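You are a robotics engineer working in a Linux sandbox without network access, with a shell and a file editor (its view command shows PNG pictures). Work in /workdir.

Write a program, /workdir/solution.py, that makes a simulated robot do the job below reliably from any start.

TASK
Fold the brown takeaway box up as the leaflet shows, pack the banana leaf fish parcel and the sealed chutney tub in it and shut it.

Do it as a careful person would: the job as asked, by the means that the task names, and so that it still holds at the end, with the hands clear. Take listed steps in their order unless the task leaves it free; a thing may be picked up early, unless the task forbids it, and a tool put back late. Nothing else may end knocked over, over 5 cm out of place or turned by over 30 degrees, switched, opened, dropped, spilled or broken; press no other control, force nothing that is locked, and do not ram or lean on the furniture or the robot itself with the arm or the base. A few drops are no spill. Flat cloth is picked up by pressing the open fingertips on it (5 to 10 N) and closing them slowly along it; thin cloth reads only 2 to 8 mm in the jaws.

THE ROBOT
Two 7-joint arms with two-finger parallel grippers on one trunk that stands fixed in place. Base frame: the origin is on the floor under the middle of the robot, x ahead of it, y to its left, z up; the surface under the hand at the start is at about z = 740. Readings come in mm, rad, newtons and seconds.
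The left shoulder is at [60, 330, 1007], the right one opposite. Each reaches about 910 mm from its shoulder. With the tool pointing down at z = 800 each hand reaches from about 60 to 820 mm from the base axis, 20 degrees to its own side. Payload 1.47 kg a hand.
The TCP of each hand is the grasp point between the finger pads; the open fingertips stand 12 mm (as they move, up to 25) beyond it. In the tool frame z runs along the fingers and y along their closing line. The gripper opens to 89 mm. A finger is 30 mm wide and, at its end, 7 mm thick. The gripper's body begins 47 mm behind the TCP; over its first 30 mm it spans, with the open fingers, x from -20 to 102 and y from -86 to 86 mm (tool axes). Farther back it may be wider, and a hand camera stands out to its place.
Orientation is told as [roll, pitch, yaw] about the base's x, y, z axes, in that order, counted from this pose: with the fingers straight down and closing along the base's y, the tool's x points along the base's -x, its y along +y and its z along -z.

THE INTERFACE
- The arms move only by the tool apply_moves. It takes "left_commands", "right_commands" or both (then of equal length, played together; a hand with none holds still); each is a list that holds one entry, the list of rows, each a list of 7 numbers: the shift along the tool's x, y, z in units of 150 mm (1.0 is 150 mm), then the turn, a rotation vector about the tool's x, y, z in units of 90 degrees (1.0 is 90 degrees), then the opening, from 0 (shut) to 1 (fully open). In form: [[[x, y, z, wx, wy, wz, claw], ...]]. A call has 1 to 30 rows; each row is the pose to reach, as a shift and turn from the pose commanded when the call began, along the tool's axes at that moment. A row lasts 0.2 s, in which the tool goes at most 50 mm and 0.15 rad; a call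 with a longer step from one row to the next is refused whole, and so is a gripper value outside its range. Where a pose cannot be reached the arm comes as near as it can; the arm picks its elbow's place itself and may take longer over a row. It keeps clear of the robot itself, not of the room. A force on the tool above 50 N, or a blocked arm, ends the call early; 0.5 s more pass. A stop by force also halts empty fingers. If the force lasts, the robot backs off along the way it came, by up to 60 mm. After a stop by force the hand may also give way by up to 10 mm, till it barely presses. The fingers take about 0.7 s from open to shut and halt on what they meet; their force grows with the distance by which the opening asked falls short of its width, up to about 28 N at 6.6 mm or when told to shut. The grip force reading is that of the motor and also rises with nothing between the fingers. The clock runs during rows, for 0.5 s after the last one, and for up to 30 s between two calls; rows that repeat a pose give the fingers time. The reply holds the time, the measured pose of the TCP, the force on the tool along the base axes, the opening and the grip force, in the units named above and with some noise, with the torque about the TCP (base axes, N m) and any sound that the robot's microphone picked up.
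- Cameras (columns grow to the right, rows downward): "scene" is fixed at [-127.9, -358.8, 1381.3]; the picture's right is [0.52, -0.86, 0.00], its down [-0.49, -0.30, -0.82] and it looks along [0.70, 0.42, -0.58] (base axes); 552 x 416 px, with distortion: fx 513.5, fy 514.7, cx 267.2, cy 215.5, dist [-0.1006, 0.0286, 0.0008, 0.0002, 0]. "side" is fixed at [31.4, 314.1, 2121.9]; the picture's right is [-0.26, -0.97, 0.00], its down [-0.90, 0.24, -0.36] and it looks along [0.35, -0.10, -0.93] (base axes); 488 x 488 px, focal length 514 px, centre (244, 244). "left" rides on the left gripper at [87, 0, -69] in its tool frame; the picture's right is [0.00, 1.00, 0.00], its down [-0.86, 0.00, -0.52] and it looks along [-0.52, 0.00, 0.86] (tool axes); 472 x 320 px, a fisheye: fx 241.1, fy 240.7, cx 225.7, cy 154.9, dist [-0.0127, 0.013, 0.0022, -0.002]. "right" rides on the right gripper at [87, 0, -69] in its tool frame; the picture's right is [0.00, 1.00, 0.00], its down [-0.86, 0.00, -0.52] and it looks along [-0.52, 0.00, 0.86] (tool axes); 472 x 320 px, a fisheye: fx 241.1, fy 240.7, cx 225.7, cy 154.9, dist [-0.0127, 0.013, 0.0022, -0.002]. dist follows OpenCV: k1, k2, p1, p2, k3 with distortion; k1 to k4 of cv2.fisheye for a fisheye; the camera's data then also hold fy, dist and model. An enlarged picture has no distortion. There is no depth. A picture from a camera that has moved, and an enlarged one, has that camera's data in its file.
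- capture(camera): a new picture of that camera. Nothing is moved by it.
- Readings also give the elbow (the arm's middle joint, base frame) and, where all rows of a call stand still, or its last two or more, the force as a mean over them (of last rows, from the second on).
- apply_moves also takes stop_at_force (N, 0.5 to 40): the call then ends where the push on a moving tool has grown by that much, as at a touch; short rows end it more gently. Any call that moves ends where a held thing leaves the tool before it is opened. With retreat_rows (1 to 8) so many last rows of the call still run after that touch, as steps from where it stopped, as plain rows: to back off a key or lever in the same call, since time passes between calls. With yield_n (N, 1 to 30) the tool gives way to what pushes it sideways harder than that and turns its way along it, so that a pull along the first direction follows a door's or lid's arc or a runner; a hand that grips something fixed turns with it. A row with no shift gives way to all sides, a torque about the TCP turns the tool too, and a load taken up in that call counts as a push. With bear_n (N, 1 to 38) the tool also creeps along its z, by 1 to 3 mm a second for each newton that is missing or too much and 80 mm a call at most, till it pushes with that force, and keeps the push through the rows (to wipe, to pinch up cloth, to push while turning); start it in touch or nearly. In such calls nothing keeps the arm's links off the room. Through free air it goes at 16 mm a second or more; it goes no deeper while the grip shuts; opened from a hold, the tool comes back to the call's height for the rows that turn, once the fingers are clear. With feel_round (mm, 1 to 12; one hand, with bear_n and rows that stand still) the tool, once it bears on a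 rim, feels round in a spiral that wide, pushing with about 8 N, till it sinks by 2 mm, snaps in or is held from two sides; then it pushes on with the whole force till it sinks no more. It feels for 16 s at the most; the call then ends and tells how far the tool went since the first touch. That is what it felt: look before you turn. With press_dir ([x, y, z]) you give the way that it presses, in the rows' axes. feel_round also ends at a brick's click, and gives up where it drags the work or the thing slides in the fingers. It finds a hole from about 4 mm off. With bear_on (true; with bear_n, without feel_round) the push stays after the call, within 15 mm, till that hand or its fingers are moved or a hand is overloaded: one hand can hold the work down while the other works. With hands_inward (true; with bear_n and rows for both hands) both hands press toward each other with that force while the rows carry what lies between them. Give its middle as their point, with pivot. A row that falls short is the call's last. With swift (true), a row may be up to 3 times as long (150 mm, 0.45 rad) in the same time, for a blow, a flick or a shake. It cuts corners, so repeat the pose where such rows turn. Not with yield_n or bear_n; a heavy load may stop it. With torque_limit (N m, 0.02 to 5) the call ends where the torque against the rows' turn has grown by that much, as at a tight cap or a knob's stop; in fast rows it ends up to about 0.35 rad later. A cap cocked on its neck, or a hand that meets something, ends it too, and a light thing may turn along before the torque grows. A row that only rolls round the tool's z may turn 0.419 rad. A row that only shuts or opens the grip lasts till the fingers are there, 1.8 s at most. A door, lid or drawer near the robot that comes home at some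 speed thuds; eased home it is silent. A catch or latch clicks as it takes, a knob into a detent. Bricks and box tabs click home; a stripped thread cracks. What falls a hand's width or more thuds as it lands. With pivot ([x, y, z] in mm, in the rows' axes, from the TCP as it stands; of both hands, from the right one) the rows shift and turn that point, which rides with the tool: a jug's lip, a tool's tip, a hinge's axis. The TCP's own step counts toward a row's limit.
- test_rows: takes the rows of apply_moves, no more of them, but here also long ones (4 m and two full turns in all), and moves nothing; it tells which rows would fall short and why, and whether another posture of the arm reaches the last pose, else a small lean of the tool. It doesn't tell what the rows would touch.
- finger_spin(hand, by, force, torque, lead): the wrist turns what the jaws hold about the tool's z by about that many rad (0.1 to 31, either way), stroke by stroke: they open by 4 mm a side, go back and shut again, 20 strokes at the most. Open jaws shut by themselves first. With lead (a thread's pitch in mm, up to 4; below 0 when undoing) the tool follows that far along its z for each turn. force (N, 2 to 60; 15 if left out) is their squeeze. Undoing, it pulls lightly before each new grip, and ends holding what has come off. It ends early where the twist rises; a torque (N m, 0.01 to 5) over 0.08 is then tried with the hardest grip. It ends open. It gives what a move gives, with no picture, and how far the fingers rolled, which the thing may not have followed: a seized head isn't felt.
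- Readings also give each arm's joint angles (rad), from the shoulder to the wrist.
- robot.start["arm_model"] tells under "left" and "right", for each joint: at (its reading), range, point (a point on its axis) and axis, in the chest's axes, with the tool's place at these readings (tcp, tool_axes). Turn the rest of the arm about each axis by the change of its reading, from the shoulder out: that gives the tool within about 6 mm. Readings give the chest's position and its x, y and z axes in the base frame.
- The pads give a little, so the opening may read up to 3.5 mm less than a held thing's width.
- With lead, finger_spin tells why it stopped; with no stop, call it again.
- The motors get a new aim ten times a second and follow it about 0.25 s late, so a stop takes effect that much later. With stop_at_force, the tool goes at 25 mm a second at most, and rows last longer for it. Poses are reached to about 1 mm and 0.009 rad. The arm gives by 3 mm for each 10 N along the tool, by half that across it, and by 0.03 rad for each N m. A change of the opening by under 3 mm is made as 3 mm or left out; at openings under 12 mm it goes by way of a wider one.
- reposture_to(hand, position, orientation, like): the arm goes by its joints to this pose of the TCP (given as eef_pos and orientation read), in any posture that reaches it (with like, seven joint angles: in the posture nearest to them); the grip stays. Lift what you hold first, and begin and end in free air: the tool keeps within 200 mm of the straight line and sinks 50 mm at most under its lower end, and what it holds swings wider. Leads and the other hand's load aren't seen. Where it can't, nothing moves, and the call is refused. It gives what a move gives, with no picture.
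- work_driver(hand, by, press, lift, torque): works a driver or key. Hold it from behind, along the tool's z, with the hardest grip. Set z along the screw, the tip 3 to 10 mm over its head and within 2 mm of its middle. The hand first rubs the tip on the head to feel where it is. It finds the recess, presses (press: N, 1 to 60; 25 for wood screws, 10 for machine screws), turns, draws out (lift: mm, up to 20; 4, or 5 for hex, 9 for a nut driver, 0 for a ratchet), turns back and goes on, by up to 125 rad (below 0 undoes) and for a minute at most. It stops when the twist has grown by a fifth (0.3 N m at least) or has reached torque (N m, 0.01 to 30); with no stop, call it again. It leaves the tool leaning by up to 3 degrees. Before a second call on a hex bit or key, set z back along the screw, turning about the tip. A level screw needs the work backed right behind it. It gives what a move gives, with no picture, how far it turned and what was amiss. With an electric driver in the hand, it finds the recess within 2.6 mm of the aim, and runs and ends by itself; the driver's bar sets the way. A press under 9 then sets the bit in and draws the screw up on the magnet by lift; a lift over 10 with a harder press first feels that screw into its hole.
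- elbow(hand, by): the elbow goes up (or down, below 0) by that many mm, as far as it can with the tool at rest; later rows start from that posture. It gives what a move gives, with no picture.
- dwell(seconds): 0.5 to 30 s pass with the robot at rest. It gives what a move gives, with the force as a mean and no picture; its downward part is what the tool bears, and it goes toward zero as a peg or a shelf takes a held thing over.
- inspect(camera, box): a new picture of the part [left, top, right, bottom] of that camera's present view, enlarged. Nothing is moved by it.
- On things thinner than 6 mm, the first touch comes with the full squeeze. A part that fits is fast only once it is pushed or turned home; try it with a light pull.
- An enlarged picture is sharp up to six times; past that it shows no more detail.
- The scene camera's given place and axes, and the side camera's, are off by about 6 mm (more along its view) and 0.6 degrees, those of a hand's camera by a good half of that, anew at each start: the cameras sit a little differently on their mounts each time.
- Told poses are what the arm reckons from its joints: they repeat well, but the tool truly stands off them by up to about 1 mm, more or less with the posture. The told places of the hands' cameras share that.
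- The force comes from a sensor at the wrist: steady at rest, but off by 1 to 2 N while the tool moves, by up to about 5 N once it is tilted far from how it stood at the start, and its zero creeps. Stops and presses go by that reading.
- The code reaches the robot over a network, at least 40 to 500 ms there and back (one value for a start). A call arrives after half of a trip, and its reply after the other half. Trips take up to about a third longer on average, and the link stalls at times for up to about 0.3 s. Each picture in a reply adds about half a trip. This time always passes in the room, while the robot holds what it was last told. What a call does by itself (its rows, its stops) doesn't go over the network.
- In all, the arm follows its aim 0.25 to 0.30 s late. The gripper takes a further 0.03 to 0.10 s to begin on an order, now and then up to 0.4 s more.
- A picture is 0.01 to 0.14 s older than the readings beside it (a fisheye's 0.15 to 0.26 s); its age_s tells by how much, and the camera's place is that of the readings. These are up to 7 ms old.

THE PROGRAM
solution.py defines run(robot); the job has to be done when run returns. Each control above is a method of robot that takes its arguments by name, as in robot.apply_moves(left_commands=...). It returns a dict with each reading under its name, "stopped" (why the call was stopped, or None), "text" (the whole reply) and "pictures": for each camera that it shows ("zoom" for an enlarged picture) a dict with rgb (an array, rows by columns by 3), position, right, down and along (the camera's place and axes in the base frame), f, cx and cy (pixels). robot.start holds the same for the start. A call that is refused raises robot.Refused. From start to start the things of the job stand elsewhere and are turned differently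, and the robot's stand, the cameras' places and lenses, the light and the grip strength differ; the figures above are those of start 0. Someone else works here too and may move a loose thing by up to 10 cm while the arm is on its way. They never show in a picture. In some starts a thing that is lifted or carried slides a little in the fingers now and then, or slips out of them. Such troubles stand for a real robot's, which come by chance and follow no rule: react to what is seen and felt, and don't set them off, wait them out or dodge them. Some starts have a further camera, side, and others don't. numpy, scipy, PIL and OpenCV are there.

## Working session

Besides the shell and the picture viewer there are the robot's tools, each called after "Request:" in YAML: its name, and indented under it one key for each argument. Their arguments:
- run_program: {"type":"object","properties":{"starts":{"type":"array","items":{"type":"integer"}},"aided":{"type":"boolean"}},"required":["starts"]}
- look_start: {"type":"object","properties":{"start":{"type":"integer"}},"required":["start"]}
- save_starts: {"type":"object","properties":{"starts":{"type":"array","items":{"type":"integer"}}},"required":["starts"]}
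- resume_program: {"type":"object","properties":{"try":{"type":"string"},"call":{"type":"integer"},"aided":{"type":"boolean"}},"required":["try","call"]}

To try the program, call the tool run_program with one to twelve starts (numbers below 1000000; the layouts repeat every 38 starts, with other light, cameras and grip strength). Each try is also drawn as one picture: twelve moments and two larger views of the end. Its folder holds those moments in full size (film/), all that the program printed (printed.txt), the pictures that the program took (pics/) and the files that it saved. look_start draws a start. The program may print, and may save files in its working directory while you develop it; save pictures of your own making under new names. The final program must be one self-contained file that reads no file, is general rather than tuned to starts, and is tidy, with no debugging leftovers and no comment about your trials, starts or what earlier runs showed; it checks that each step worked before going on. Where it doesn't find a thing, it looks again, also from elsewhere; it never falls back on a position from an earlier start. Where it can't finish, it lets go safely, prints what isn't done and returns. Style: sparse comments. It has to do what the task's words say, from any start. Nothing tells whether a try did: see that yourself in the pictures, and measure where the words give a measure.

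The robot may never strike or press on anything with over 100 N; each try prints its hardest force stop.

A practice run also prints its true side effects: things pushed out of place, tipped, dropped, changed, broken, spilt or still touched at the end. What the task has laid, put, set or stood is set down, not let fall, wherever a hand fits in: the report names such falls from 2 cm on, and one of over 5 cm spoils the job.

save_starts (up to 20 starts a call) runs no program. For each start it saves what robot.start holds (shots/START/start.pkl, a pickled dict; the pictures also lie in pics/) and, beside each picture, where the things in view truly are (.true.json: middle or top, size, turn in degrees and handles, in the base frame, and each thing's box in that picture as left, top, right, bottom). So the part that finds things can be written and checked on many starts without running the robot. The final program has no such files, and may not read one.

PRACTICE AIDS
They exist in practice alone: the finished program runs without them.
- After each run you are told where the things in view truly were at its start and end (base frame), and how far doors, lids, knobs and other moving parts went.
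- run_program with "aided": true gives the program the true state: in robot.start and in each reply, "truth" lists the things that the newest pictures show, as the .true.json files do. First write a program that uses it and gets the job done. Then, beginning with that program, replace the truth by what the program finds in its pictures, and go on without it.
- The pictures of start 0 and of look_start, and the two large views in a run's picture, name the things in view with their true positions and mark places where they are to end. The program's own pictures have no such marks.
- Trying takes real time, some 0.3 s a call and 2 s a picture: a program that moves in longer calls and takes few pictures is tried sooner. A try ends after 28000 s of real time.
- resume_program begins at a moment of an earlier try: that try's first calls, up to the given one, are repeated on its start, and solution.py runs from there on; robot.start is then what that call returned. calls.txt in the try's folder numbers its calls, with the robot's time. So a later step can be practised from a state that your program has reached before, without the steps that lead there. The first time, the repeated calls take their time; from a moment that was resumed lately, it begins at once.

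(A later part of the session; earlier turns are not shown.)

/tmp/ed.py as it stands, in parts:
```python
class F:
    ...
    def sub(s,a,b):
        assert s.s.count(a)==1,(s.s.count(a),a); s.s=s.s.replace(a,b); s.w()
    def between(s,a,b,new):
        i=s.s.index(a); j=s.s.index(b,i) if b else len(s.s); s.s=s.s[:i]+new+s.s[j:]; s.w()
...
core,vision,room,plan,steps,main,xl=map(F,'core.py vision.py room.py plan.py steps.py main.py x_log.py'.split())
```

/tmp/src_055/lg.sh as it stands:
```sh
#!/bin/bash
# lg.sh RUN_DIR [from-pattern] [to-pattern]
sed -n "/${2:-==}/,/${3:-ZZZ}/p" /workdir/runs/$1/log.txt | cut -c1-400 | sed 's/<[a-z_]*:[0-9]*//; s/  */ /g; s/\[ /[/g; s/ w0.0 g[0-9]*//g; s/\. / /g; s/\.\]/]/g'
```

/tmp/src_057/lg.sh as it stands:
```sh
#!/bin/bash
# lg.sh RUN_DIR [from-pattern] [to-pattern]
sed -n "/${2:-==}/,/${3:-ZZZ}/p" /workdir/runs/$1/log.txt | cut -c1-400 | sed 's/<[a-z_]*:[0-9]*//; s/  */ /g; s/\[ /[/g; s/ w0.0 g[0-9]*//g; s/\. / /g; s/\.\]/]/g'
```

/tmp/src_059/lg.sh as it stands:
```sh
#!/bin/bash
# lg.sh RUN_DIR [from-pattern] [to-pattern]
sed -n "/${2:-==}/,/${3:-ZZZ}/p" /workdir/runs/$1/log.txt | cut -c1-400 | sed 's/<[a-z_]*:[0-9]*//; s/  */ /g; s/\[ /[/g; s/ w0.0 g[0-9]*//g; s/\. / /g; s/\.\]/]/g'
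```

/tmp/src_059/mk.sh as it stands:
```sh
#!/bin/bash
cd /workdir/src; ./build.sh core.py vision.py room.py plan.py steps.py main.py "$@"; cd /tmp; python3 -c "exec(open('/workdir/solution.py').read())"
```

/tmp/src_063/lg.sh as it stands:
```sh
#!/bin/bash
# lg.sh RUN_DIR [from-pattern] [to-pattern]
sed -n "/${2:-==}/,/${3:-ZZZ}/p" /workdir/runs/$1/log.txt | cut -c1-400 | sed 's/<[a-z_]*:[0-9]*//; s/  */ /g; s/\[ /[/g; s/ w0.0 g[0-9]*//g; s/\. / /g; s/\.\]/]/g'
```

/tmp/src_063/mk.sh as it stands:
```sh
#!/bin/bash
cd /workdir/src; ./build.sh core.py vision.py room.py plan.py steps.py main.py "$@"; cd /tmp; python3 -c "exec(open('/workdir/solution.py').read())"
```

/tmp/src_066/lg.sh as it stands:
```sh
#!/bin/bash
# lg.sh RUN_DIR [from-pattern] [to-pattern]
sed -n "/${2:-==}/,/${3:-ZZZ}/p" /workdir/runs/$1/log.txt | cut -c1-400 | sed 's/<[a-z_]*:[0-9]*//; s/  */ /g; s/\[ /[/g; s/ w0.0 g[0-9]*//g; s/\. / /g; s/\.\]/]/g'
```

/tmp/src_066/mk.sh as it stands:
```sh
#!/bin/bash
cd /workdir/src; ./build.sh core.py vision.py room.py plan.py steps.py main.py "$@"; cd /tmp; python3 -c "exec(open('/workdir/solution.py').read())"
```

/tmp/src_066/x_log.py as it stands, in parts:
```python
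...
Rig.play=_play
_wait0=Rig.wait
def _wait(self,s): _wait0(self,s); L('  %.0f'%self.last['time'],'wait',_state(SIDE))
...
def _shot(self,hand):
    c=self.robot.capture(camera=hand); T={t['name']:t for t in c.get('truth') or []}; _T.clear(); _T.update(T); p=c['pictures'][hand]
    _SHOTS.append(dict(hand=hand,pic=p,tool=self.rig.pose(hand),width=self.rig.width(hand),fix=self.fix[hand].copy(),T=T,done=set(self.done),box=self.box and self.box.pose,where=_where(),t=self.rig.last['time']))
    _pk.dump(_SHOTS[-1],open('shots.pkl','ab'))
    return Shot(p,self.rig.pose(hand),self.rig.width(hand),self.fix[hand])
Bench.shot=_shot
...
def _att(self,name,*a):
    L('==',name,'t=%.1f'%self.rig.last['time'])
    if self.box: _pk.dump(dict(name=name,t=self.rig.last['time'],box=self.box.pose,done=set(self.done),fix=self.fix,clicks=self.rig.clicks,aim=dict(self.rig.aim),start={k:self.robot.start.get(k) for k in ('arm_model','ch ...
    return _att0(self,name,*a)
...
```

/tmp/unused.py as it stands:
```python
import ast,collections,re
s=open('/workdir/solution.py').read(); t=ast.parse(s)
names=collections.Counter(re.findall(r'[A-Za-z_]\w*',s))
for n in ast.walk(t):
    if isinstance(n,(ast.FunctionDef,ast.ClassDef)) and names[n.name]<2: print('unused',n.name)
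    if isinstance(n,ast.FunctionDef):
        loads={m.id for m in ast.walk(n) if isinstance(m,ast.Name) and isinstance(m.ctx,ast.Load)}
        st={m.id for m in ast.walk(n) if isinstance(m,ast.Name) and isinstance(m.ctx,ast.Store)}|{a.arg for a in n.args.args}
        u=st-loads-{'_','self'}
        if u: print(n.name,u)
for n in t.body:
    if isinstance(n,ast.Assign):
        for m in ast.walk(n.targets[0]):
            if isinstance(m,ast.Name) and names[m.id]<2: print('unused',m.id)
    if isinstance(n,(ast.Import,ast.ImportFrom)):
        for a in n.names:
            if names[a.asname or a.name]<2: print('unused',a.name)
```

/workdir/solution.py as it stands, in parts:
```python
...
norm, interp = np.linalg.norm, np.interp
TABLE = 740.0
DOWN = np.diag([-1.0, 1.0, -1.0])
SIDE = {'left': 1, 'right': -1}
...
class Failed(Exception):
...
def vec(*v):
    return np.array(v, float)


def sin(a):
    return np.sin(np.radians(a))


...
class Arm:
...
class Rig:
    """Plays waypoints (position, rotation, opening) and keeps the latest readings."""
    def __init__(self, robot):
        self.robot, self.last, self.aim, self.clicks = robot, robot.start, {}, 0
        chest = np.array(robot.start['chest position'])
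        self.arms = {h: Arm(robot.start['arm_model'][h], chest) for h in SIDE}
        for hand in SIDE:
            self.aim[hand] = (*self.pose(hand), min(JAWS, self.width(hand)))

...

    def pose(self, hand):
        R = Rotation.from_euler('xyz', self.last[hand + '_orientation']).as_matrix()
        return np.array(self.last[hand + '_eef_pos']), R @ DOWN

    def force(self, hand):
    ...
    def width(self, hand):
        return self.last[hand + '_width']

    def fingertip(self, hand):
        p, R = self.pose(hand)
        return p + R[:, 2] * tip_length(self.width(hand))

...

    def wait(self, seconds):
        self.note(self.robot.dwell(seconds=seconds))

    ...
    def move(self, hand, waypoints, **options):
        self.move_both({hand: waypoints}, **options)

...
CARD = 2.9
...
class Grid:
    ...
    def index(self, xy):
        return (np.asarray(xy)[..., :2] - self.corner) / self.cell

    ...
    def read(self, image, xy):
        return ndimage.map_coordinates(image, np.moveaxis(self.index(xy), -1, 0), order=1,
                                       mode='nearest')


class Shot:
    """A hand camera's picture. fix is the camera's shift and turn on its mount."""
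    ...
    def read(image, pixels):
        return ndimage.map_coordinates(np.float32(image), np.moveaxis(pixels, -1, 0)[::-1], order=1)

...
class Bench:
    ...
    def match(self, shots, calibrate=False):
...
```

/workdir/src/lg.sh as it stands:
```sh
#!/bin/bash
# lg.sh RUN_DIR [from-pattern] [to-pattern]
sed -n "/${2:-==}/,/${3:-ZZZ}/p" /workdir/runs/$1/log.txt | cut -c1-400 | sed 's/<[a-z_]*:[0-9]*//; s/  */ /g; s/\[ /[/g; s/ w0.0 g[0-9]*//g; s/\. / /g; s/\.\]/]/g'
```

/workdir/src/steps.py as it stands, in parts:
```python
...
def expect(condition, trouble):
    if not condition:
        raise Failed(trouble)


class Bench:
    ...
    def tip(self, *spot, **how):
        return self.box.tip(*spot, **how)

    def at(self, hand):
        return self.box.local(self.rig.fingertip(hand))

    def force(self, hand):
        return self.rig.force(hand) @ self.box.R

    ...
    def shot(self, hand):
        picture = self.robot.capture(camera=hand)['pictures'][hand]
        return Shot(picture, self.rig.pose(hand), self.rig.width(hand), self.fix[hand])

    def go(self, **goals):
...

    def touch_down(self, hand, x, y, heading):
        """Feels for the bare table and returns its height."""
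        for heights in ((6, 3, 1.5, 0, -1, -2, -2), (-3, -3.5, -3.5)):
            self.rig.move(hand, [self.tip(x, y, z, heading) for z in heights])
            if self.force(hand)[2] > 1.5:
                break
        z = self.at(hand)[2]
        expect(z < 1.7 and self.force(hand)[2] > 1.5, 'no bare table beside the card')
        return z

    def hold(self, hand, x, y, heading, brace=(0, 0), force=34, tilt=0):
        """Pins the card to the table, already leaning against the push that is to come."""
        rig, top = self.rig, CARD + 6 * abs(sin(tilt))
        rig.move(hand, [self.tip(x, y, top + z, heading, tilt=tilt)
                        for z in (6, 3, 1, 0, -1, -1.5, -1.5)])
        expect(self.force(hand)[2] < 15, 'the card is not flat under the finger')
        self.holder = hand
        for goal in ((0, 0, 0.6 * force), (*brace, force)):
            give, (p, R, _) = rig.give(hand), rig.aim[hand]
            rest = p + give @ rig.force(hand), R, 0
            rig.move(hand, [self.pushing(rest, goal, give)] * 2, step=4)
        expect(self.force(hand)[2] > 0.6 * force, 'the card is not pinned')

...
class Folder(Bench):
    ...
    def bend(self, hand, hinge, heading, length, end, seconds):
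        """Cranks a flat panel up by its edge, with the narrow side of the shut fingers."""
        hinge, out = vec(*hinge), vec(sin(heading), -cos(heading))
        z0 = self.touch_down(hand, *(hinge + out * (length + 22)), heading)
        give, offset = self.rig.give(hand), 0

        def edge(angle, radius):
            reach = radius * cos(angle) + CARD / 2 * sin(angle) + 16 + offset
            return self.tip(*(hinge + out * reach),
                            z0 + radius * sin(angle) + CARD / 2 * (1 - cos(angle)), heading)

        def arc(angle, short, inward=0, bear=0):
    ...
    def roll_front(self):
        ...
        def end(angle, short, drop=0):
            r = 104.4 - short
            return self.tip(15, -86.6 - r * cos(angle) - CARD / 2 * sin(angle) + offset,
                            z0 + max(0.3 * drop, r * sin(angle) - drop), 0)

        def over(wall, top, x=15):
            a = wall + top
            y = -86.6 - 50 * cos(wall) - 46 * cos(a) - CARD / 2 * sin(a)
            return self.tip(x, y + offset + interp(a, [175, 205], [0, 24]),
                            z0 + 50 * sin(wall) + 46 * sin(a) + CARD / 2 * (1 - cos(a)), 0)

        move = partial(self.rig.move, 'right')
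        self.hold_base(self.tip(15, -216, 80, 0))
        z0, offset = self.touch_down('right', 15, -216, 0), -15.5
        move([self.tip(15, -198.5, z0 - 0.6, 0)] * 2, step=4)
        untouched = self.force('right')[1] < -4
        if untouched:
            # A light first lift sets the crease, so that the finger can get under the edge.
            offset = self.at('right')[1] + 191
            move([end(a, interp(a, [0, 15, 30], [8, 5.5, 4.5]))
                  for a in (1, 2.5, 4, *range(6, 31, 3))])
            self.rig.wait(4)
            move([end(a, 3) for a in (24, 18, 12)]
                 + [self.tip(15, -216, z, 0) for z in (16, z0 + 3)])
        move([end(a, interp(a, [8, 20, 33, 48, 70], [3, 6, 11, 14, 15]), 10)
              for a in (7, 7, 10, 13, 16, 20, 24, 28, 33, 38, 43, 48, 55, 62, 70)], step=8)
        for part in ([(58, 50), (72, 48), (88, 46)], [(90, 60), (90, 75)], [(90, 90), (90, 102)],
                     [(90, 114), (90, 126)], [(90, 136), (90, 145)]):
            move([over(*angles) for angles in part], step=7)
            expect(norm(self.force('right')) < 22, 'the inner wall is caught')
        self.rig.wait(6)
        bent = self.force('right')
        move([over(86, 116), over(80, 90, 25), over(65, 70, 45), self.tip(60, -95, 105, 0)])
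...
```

View /tmp/a.png

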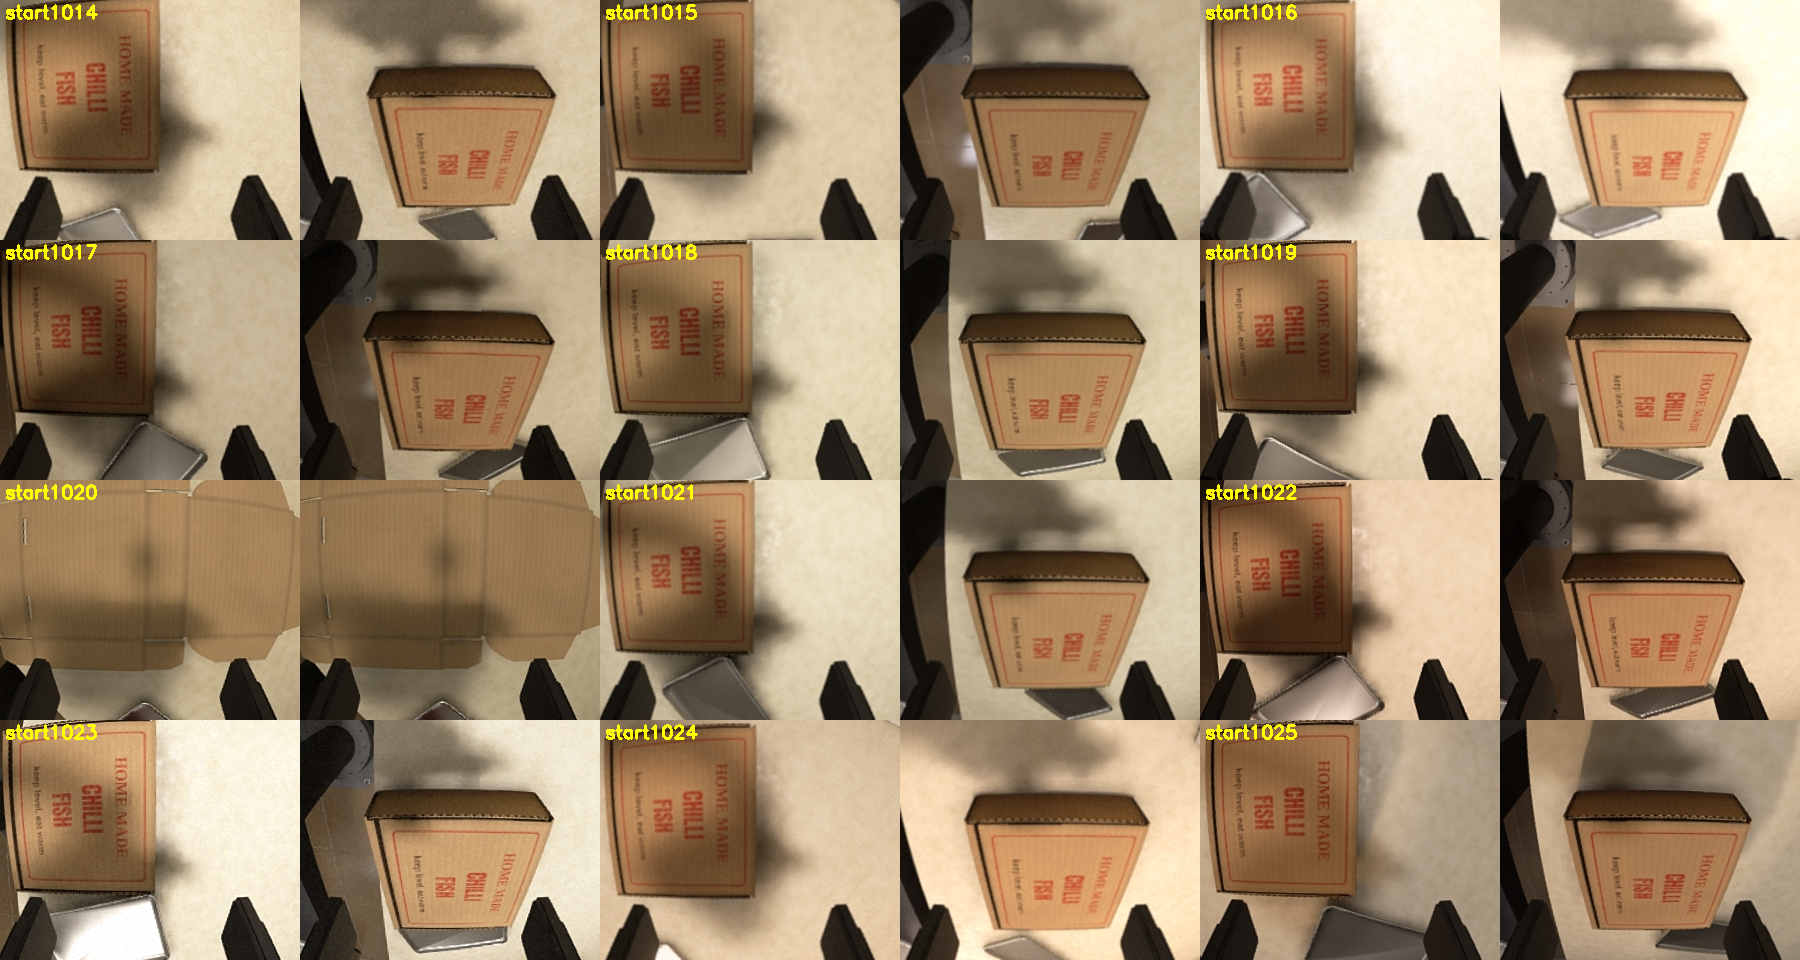

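```bash
cd /workdir; cp solution.py /tmp/solution_066.py; src/mk.sh x_log.py; cat > /tmp/dist.py <<'E'
import re,glob,numpy as np,collections,sys
np.set_printoptions(precision=1,suppress=True,linewidth=200)
D=collections.defaultdict(list)
def hands(l):
    return {m.group(1):(np.array(m.group(2).split(),float),np.array(m.group(3).split(),float),float(m.group(4)),float(m.group(5))) for m in re.finditer(r'([LR])\[([^\]]*)\] F\[([^\]]*)\] w([-\d.]+) g([-\d]+)',l)}
for f in sorted(sum((glob.glob('/workdir/runs/%s_*/log.txt'%p) for p in sys.argv[1:]),[])):
    L=open(f).read().split('\n'); step=''; seq=collections.Counter(); prev=None; waitH=None; holder=None
    for l in L:
        if l.startswith('=='): step=l[3:l.index(' t=')]; seq.clear(); holder=None; continue
        if 'FAILED' in l: seq.clear(); holder=None
        m=re.match(r'\s+\d+ ([a-z_]+)',l)
        if not m: continue
        fn=m.group(1); H=hands(l); seq[fn]+=1
        if not H: continue
        kind='bend' if step in('first side','second side','left wing','right wing') else 'ears' if 'ears' in step else step
        if fn=='hold':
            holder=next(iter(H))
            if seq[fn]==1: D['hold first z'].append(H[holder][0][2]); D['hold first Fz'].append(H[holder][1][2])
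            continue
        o=[h for h in H if h!=holder]
        if fn=='pinch' and seq[fn]%2==0: D['pinch w '+('front' if H[o[0]][2]>6 else 'side')].append(H[o[0]][2])
        if fn=='wait' and o: waitH=H[o[0]] if step!='back wall' else H['L']; D['wait |F| '+kind].append(np.linalg.norm(waitH[1]))
        if fn=='wait' and step=='back wall': D['bw w'].append(H['L'][2])
        if fn=='bend' and seq[fn]==1: D['bend first |Fxy| '+kind].append(np.linalg.norm(H[o[0]][1][:2]))
        if fn=='bend' and waitH is not None and seq['wait'] and prev=='bend': D['bend slip '+kind].append(np.linalg.norm(waitH[1]-H[o[0]][1]))
        if fn=='roll_front' and seq[fn]==1: D['roll first Fy'].append(H['R'][1][1])
        if fn=='roll_front' and 5<=seq[fn]<=9: D['roll |F|'].append(np.linalg.norm(H['R'][1]))
        if fn=='roll_front' and seq[fn]==10: D['roll slip'].append(np.linalg.norm(H['R'][1]-waitH[1]))
        if fn=='squeeze': D['squeeze |F|'].append(np.linalg.norm(H['R'][1])); w=H['R'][2]
        if fn=='front_wall' and prev=='squeeze': D['squeeze end w'].append(w)
        if fn=='ears' and seq[fn] in(2,4): D['ears |F|'].append(np.linalg.norm(H[o[0]][1]))
        if fn=='lid' and seq[fn]==6: D['lid hinge Fz'].append(H['L'][1][2])
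        if fn=='lid' and seq[fn]==7: D['lid flap |F|'].append(np.linalg.norm(H['R'][1]))
        if fn=='lid' and seq[fn]==12: D['lid z'].append(H['L'][0][2]); D['lid Fz'].append(H['L'][1][2])
        if fn=='pack' : D['carry g '+step].append(H['R'][3])
        prev=fn
    for l in L:
        m=re.search(r'fit #(\d+) .*sup (\d+)',l)
        if m and int(m.group(1))>4: D['support'].append(int(m.group(2)))
for k,v in sorted(D.items()): v=np.sort(v); print('%-24s n=%d'%(k,len(v)),v[:4],np.median(v).round(1),v[-4:])
E
python3 /tmp/dist.py 062 063 065
```

```text
bend first |Fxy| bend    n=117 [ 4.9  7.1 14.8 15.3] 19.1 [21.9 22.4 22.9 23.5]
bend first |Fxy| flap    n=29 [15.5 16.8 17.  17.2] 20.1 [21.4 21.6 21.9 22. ]
bend slip bend           n=115 [2.9 2.9 3.  3. ] 8.2 [10.4 10.5 10.8 11. ]
bend slip flap           n=29 [3.  3.3 3.4 3.4] 3.7 [4.1 4.2 4.4 4.6]
bw w                     n=28 [2.6 2.8 2.8 2.8] 3.2 [3.3 3.3 3.3 3.3]
carry g parcel           n=84 [7. 8. 8. 8.] 10.0 [12. 13. 13. 14.]
carry g tub              n=84 [16. 16. 16. 16.] 18.0 [20. 20. 20. 21.]
ears |F|                 n=116 [0.  0.2 0.3 0.4] 0.9 [1.4 1.4 1.4 1.5]
hold first Fz            n=270 [-0.1  0.   0.   0.2] 3.0 [6.3 6.5 6.8 7.9]
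hold first z             n=270 [2.2 2.2 2.3 2.4] 3.2 [4.6 4.7 4.7 4.7]
lid Fz                   n=28 [0.4 0.6 0.6 0.8] 1.4 [2.  2.1 2.1 2.6]
lid flap |F|             n=28 [2.6 2.7 2.8 2.8] 3.3 [3.9 3.9 4.4 4.5]
lid hinge Fz             n=28 [14.6 14.7 15.1 15.8] 17.3 [18.5 19.  19.1 19.3]
lid z                    n=28 [51.3 52.3 52.4 52.5] 53.2 [53.8 53.9 53.9 54. ]
pinch w front            n=85 [9.5 9.5 9.5 9.5] 9.6 [9.7 9.7 9.7 9.7]
pinch w side             n=52 [2.6 2.6 2.6 2.7] 2.8 [2.9 3.  3.  3.2]
roll first Fy            n=29 [-17.4 -17.1 -16.9 -16.4] -14.1 [-11.9 -11.7  -9.8  -8. ]
roll slip                n=29 [4. 4. 4. 4.] 4.3 [4.7 4.7 4.8 4.9]
roll |F|                 n=145 [1.3 1.5 1.6 1.6] 5.0 [11.9 12.  12.5 12.7]
squeeze end w            n=30 [9.1 9.1 9.2 9.2] 9.2 [9.3 9.6 9.6 9.7]
squeeze |F|              n=296 [0.6 0.6 0.8 1.2] 4.7 [19.7 20.5 20.7 21.4]
support                  n=493 [ 0 16 21 22] 42.0 [84 85 85 85]
wait |F| back wall       n=28 [2.9 3.3 4.1 4.1] 5.5 [7.1 7.5 7.8 8.3]
wait |F| bend            n=115 [2.5 2.7 2.8 3. ] 8.2 [10.3 10.5 11.  11.4]
wait |F| ears            n=116 [0.2 0.2 0.2 0.2] 0.8 [1.3 1.4 1.4 1.7]
wait |F| flap            n=29 [3.1 3.1 3.2 3.2] 3.5 [4.1 4.2 4.2 4.3]
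wait |F| front roll      n=58 [3.5 3.6 3.8 3.8] 4.6 [6.1 6.1 6.1 6.2]
wait |F| lid             n=28 [0.3 0.5 0.5 0.5] 0.9 [1.3 1.4 1.5 1.5]
```

Request:
run_program:
  starts: [1020]
  aided: true

```text
start 1020: the program ran to its end; ended at 140 s after 56 calls; force stops 0; side effects: fish box is still touched; picture: runs/067_start1020/film.png
truly, at the start (base frame, mm): brown takeaway box middle [486.0, 147.0, 741.0], turned -124.0 degrees; banana leaf fish parcel middle [409.0, -207.0, 758.0], turned -170.0 degrees; brown takeaway box inside top [488.0, 146.0, 743.0], turned -124.0 degrees; sealed chutney tub middle [393.0, -113.0, 760.0], turned -170.0 degrees; small steel tray middle [403.0, -172.0, 746.0], turned -170.0 degrees; brown takeaway box left front ear middle [463.0, 313.0, 741.0], turned to -0.0 degrees (shut 90.0, open 0.0); brown takeaway box left side middle [556.0, 249.0, 741.0], turned to 0.0 degrees (shut 90.0, open 0.0); brown takeaway box right back ear middle [508.0, -18.0, 741.0], turned to 0.0 degrees (shut 90.0, open 0.0); brown takeaway box left back ear middle [648.0, 186.0, 741.0], turned to 0.0 degrees (shut 90.0, open 0.0); brown takeaway box front wall middle [394.0, 210.0, 741.0], turned to -0.0 degrees (shut 90.0, open 0.0); brown takeaway box right lid wing middle [605.0, -72.0, 741.0], turned to 0.0 degrees (shut 90.0, open 0.0); brown takeaway box wall top middle [371.0, 226.0, 741.0], turned to -0.0 degrees (shut 90.0, open 0.0); brown takeaway box right side middle [416.0, 44.0, 741.0], turned to 0.0 degrees (shut 90.0, open 0.0); brown takeaway box inner wall middle [348.0, 242.0, 741.0], turned to -0.0 degrees (shut 90.0, open 0.0); brown takeaway box back wall middle [579.0, 84.0, 741.0], turned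 to -0.0 degrees (shut 90.0, open 0.0); brown takeaway box right front ear middle [323.0, 108.0, 741.0], turned to -0.0 degrees (shut 90.0, open 0.0)
truly, at the end (base frame, mm): brown takeaway box middle [486.0, 147.0, 741.0], turned -124.0 degrees; banana leaf fish parcel middle [409.0, -207.0, 758.0], turned -170.0 degrees; brown takeaway box inside top [488.0, 146.0, 743.0], turned -124.0 degrees; sealed chutney tub middle [393.0, -113.0, 760.0], turned -170.0 degrees; brown takeaway box left side middle [556.0, 249.0, 742.0], turned to 0.0 degrees (shut 90.0, open 0.0); brown takeaway box right side middle [416.0, 44.0, 741.0], turned to 0.1 degrees (shut 90.0, open 0.0); brown takeaway box left back ear middle [648.0, 186.0, 741.0], turned to 0.0 degrees (shut 90.0, open 0.0); brown takeaway box left front ear middle [463.0, 313.0, 742.0], turned to -0.0 degrees (shut 90.0, open 0.0); brown takeaway box back wall middle [578.0, 84.0, 741.0], turned to 0.1 degrees (shut 90.0, open 0.0); brown takeaway box right back ear middle [508.0, -18.0, 742.0], turned to 0.1 degrees (shut 90.0, open 0.0); brown takeaway box front wall middle [394.0, 210.0, 742.0], turned to 0.0 degrees (shut 90.0, open 0.0); brown takeaway box right front ear middle [323.0, 108.0, 742.0], turned to 0.0 degrees (shut 90.0, open 0.0); brown takeaway box wall top middle [370.0, 226.0, 742.0], turned to -0.0 degrees (shut 90.0, open 0.0); brown takeaway box inner wall middle [347.0, 241.0, 742.0], turned to -0.0 degrees (shut 90.0, open 0.0); brown takeaway box lid middle [666.0, 24.0, 742.0], turned to -0.1 degrees (shut 90.0, open 0.0); brown takeaway box right lid wing middle [605.0, -72.0, 741.0], turned to 0.0 degrees (shut 90.0, open 0.0)
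truly, parts that move: brown takeaway box left front ear turns from 90 (shut) to 0 (open) degrees: -0 at the start, -0 to -0 on the way, -0 at the end; brown takeaway box left side turns from 90 (shut) to 0 (open) degrees: 0 at the start, 0 to 0 on the way, 0 at the end; brown takeaway box right back ear turns from 90 (shut) to 0 (open) degrees: 0 at the start, 0 to 0.1 on the way, 0.1 at the end; brown takeaway box left back ear turns from 90 (shut) to 0 (open) degrees: 0 at the start, 0 to 0 on the way, 0 at the end; brown takeaway box front wall turns from 90 (shut) to 0 (open) degrees: -0 at the start, -0 to -0 on the way, 0 at the end; brown takeaway box right lid wing turns from 90 (shut) to 0 (open) degrees: 0 at the start, 0 to 0 on the way, 0 at the end; brown takeaway box wall top turns from 90 (shut) to 0 (open) degrees: -0 at the start, -0 to -0 on the way, -0 at the end; brown takeaway box right side turns from 90 (shut) to 0 (open) degrees: 0 at the start, 0 to 0.1 on the way, 0.1 at the end
first side: no bare table beside the card
first side: no bare table beside the card
first side: no bare table beside the card
```

```bash
cd /workdir; src/lg.sh 067_start1020 | grep -v 'survey\|back_off\|unhold' | cut -c1-200
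```

```text
== first side t=0.0
 1 get_ready:770 
 6 posture left el 151(-1.4,-2.7) 66(-0.9,-2.5) -> el -1(0.0,1.3) 66(-0.9,-2.5)
 8 get_ready:770 
 12 posture right el -1(0.0,1.3) 66(-0.8,-2.5) -> el -1(0.0,1.3) 0(0.0,1.2)
 fit #4 [487.3 146.4 -124.4] sup 178 moved [3.3 4.4 -0.4] err [1.3 -0.6 -0.4] [0.6 -0.8 -4.8 -0.1 0.2 -0 ]
 54 posture left el -43(-0.9,0.9) 8(0.1,-2.5) -> el 2(0.1,1.1) 8(0.1,-2.5)
 56 fold_panel:922 L[-172.1 -0.5 70 ] F[0.1 -0.3 0.2] R[62.5 -0 69.2] F[-0.1 0 0.4] el 4(0.0,1.1) 10(0.1,-2.5)
 58 hold:831 R[61.7 0.5 2.9] F[-0.2 0.3 2.9] 
 60 hold:838 R[61.7 0.5 2.6] F[0.9 -0 21.6] 
 61 hold:838 R[61.7 0.6 2.4] F[4.5 -0.1 34 ] 
 64 touch_down:821 L[-171.5 -0.3 2.4] F[2.3 -3.4 9.5] R[61.7 0.6 2.4] F[3.8 0.1 33.6] 
 FAILED no bare table beside the card
 82 look:801 el -0(0.2,1.7) 2(-0.0,1.2)
 fit #5 [489.3 145.2 -124.2] sup 50 moved [2 -1.2 0.2] err [3.3 -1.8 -0.2] 
 94 fold_panel:922 L[-171.8 -0.8 70.4] F[0.7 0.1 0.1] R[62.1 0 69.7] F[-0.3 0.3 0.5] el 7(0.1,1.1) 7(0.1,-2.5)
 96 hold:831 R[61.6 0.1 2.9] F[-0.2 -0.1 2.7] 
 98 hold:838 R[61.6 0 2.6] F[1.1 -0.4 21.4] 
 99 hold:838 R[61.6 0.1 2.4] F[5.3 0.9 35.3] 
 102 touch_down:821 L[-172 0 2.5] F[1.8 -2.9 7.4] R[61.6 0.2 2.4] F[4.9 1.1 35 ] 
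 FAILED no bare table beside the card
 120 look:801 el 2(0.2,1.8) 7(-0.0,1.2)
 fit #6 [489.4 145.2 -124.2] sup 51 moved [0.1 0 -0 ] err [3.4 -1.8 -0.2] 
 132 fold_panel:922 L[-172 -0.7 69.5] F[0.2 0 0.1] R[61.9 0.3 69.3] F[-0.1 0.2 0.4] el 4(0.0,1.1) 5(0.0,-2.5)
 134 hold:831 R[61.7 0.4 2.6] F[1.8 0.2 4.4] 
 136 hold:838 R[61.6 0.4 2.4] F[-1.4 -0 19.4] 
 137 hold:838 R[61.6 0.3 2.2] F[6.1 -0.1 35.1] 
 140 touch_down:821 L[-171.6 -0.1 2.5] F[2.3 -2.1 8.7] R[61.5 0.4 2.2] F[5.5 0 34.6] 
 FAILED no bare table beside the card
```

```bash
cd /workdir; grep -h 'touch_down' runs/065_start70/log.txt | cut -c1-150; grep -H 'touch_down' runs/05[5-9]_*/log.txt runs/06[235]_*/log.txt | python3 -c "
import sys,re,numpy as np
for l in sys.stdin:
    for m in re.finditer(r'([LR])\[([^\]]*)\] F\[([^\]]*)\]',l):
        p=np.array(m.group(2).split(),float); F=np.array(m.group(3).split(),float)
        if F[2]<15 and p[2]>1.05: print(l.split('/')[1],m.group(1),p,F)"; ls runs/067_start1020/film; python3 - <<'E'
import cv2,glob,numpy as np
p=sorted(glob.glob('/workdir/runs/067_start1020/pics/*left.png'))
cv2.imwrite('/tmp/a.png',np.hstack([cv2.imread(p[2]),cv2.imread(p[5]),cv2.resize(cv2.imread('/workdir/runs/067_start1020/film.png')[600:,640:],(512,320))]))
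E
```

```text
  67 touch_down:821<bend:889 L[-172.1   -0.8    0.1] F[-0.3 -1.1  3.2] w0.0 g23 R[61.  -1.2  2. ] F[ 5.4  1.  34.1] w0.0 g22 
  144 touch_down:821<bend:889 L[-61.3   0.5   2.4] F[-6.4  0.9 34.8] w0.0 g22 R[171.3   0.6  -0.3] F[ 0.8 -0.3  3.2] w0.0 g23 
  338 touch_down:821<roll_front:989 L[-34.4  51.    2.7] F[ 0.6 -0.3 26.7] w0.0 g22 R[  13.7 -216.9   -0.3] F[1.1 0.6 2.7] w0.0 g23 
  479 touch_down:821<bend:889 L[-14.8 363.2  -0.1] F[-1.4  0.8  1.5] w0.0 g23 R[ 24.7 176.4   1.8] F[ 0.4 -6.3 35.7] w0.0 g22 
  521 touch_down:821<bend:889 L[-157.7  232.9   -0.1] F[-1.1  1.2  1.6] w0.0 g23 R[ 54.5 232.9   1.7] F[ 5.4 -0.8 35.4] w0.0 g22 
  568 touch_down:821<bend:889 L[-54.7 232.1   2.2] F[-5.5 -0.4 35.8] w0.0 g22 R[158.  232.6  -0.5] F[0.1 0.4 1.3] w0.0 g22 
058_start44 R [  15.1 -217.     1.6] [ 4.7 -1.8  9.6]
065_start102 R [170.1  -0.3   1.4] [ 1.9 -1.5  7. ]
065_start102 R [  13.9 -215.9    1.4] [ 1.4 -1.6  6.1]
065_start102 R [156.5 233.    1.7] [ 1.2 -2.5  6.6]
065_start67 R [172.1  -0.4   1.2] [ 3.1 -3.3  7.2]
065_start67 R [  14.9 -217.3    1.1] [ 2.6 -1.2  5.8]
065_start67 R [157.6 232.1   1.5] [ 1.4 -3.4  5.6]
065_start74 R [  13.9 -217.3    1.1] [ 0.2 -1.8  7. ]
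065_start74 R [159.4 232.8   1.2] [ 0.5 -1.9  5.5]
065_start75 L [-55.5 232.8   3.2] [-0.3 -2.6  5.2]
065_start75 R [157.4 232.9  13.2] [ 0.1 -0.5  2.7]
00_0s.png
01_12s.png
02_25s.png
03_36s.png
04_49s.png
05_61s.png
06_77s.png
07_89s.png
08_102s.png
09_108s.png
10_127s.png
11_140s.png
```

View /tmp/a.png

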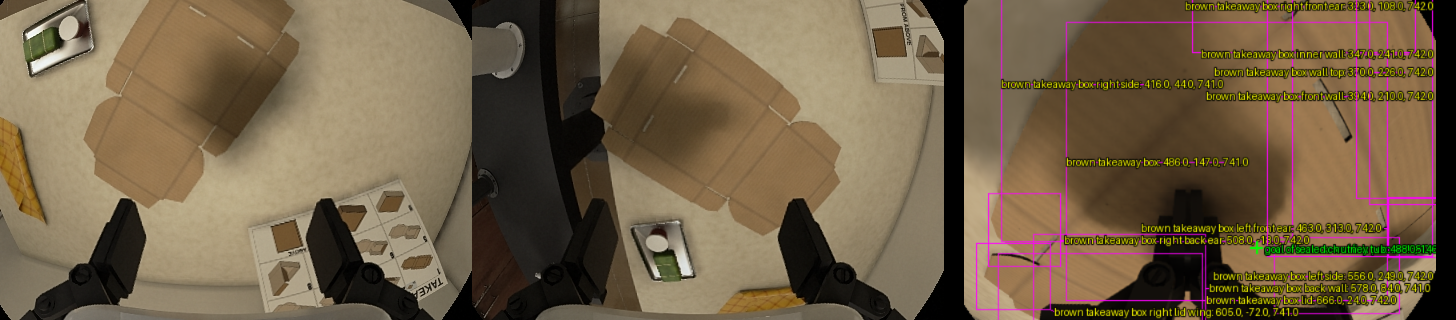

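```bash
cd /workdir; cat > /tmp/e.py <<'E'
exec(open('/tmp/ed.py').read())
core.sub('''        self.arms = {h: Arm(robot.start['arm_model'][h], chest) for h in SIDE}
''','''        self.arms = {h: Arm(robot.start['arm_model'][h], chest) for h in SIDE}
        self.bias = {h: np.zeros(3) for h in SIDE}
''')
core.sub('''    def pose(self, hand):
        R = Rotation.from_euler('xyz', self.last[hand + '_orientation']).as_matrix()
        return np.array(self.last[hand + '_eef_pos']), R @ DOWN
''','''    def pose(self, hand):
        R = Rotation.from_euler('xyz', self.last[hand + '_orientation']).as_matrix()
        return self.last[hand + '_eef_pos'] - self.bias[hand], R @ DOWN
''')
core.sub('''    def wait(self, seconds):''','''    def level(self, hand):
        """Takes the fingertip's present height as the table's."""
        (p, R, width), error = self.aim[hand], vec(0, 0, self.fingertip(hand)[2] - TABLE)
        self.bias[hand] += error
        self.aim[hand] = (p - error, R, width)

    def wait(self, seconds):''')
steps.sub('''        return Shot(picture, self.rig.pose(hand), self.rig.width(hand), self.fix[hand])
''','''        p, R = self.rig.pose(hand)
        return Shot(picture, (p + self.rig.bias[hand], R), self.rig.width(hand), self.fix[hand])
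''')
steps.between("    def touch_down","    def hold",'''    def touch_down(self, hand, x, y, heading):
        """Feels for the bare table and levels the hand on it."""
        for low in (-2, -3.5, -5):
            self.rig.move(hand, [self.tip(x, y, z, heading) for z in (6, 3, 1.5, 0, -1, low, low)])
            if self.force(hand)[2] > 1.5 and self.at(hand)[2] < 5:
                return self.rig.level(hand)
            expect(self.at(hand)[2] < 5, 'something lies beside the card')
        raise Failed('there is no table beside the card')

''')
steps.sub('''            if self.force(hand)[2] > 1.5 and self.at(hand)[2] < 5:
                return self.rig.level(hand)
            expect(self.at(hand)[2] < 5, 'something lies beside the card')
''','''            expect(self.at(hand)[2] < 5, 'something lies beside the card')
            if self.force(hand)[2] > 1.5:
                return self.rig.level(hand)
''')
steps.sub("expect(self.force(hand)[2] < 15, 'the card is not flat under the finger')","expect(self.at(hand)[2] < top + 5, 'the card is not flat under the finger')")
steps.sub("        z0 = self.touch_down(hand, *(hinge","        self.touch_down(hand, *(hinge")
steps.sub("z0 + radius * sin(angle) + CARD","radius * sin(angle) + CARD")
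steps.sub("z0 + max(0.3 * drop","max(0.3 * drop")
steps.sub("z0 + 50 * sin(wall)","50 * sin(wall)")
steps.sub('''        z0, offset = self.touch_down('right', 15, -216, 0), -15.5
        move([self.tip(15, -198.5, z0 - 0.6, 0)] * 2, step=4)
        untouched = self.force('right')[1] < -4
''','''        self.touch_down('right', 15, -216, 0)
        move([self.tip(15, -198.5, -0.6, 0)] * 2, step=4)
        untouched, offset = self.force('right')[1] < -4, -15.5
''')
steps.sub('''            move([end(a, 3) for a in (24, 18, 12)]
                 + [self.tip(15, -216, z, 0) for z in (16, z0 + 3)])
''','''            move([end(a, 3) for a in (24, 18, 12)] + [self.tip(15, -216, z, 0) for z in (16, 3)])
''')
xl.sub("tool=self.rig.pose(hand),width","tool=tool,width")
xl.sub("    _SHOTS.append(","    tool=self.rig.pose(hand); tool=(tool[0]+self.rig.bias[hand],tool[1])\n    _SHOTS.append(")
xl.sub("return Shot(p,self.rig.pose(hand),","return Shot(p,tool,")
xl.sub("aim=dict(self.rig.aim),","aim=dict(self.rig.aim),bias=self.rig.bias,")
xl.sub("_wait0=Rig.wait","_lv0=Rig.level\ndef _lv(self,h): _lv0(self,h); L('  BIAS',h,self.bias[h][2].round(1))\nRig.level=_lv\n_wait0=Rig.wait")
E
python3 /tmp/e.py; grep -n 'z0' src/steps.py; src/mk.sh; awk 'length>100{print FNR": "$0}' solution.py; python3 /tmp/unused.py; src/mk.sh x_log.py; python3 -c "
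import numpy as np; print([1.,2,3]-np.zeros(3))"
```

```text
[1. 2. 3.]
```

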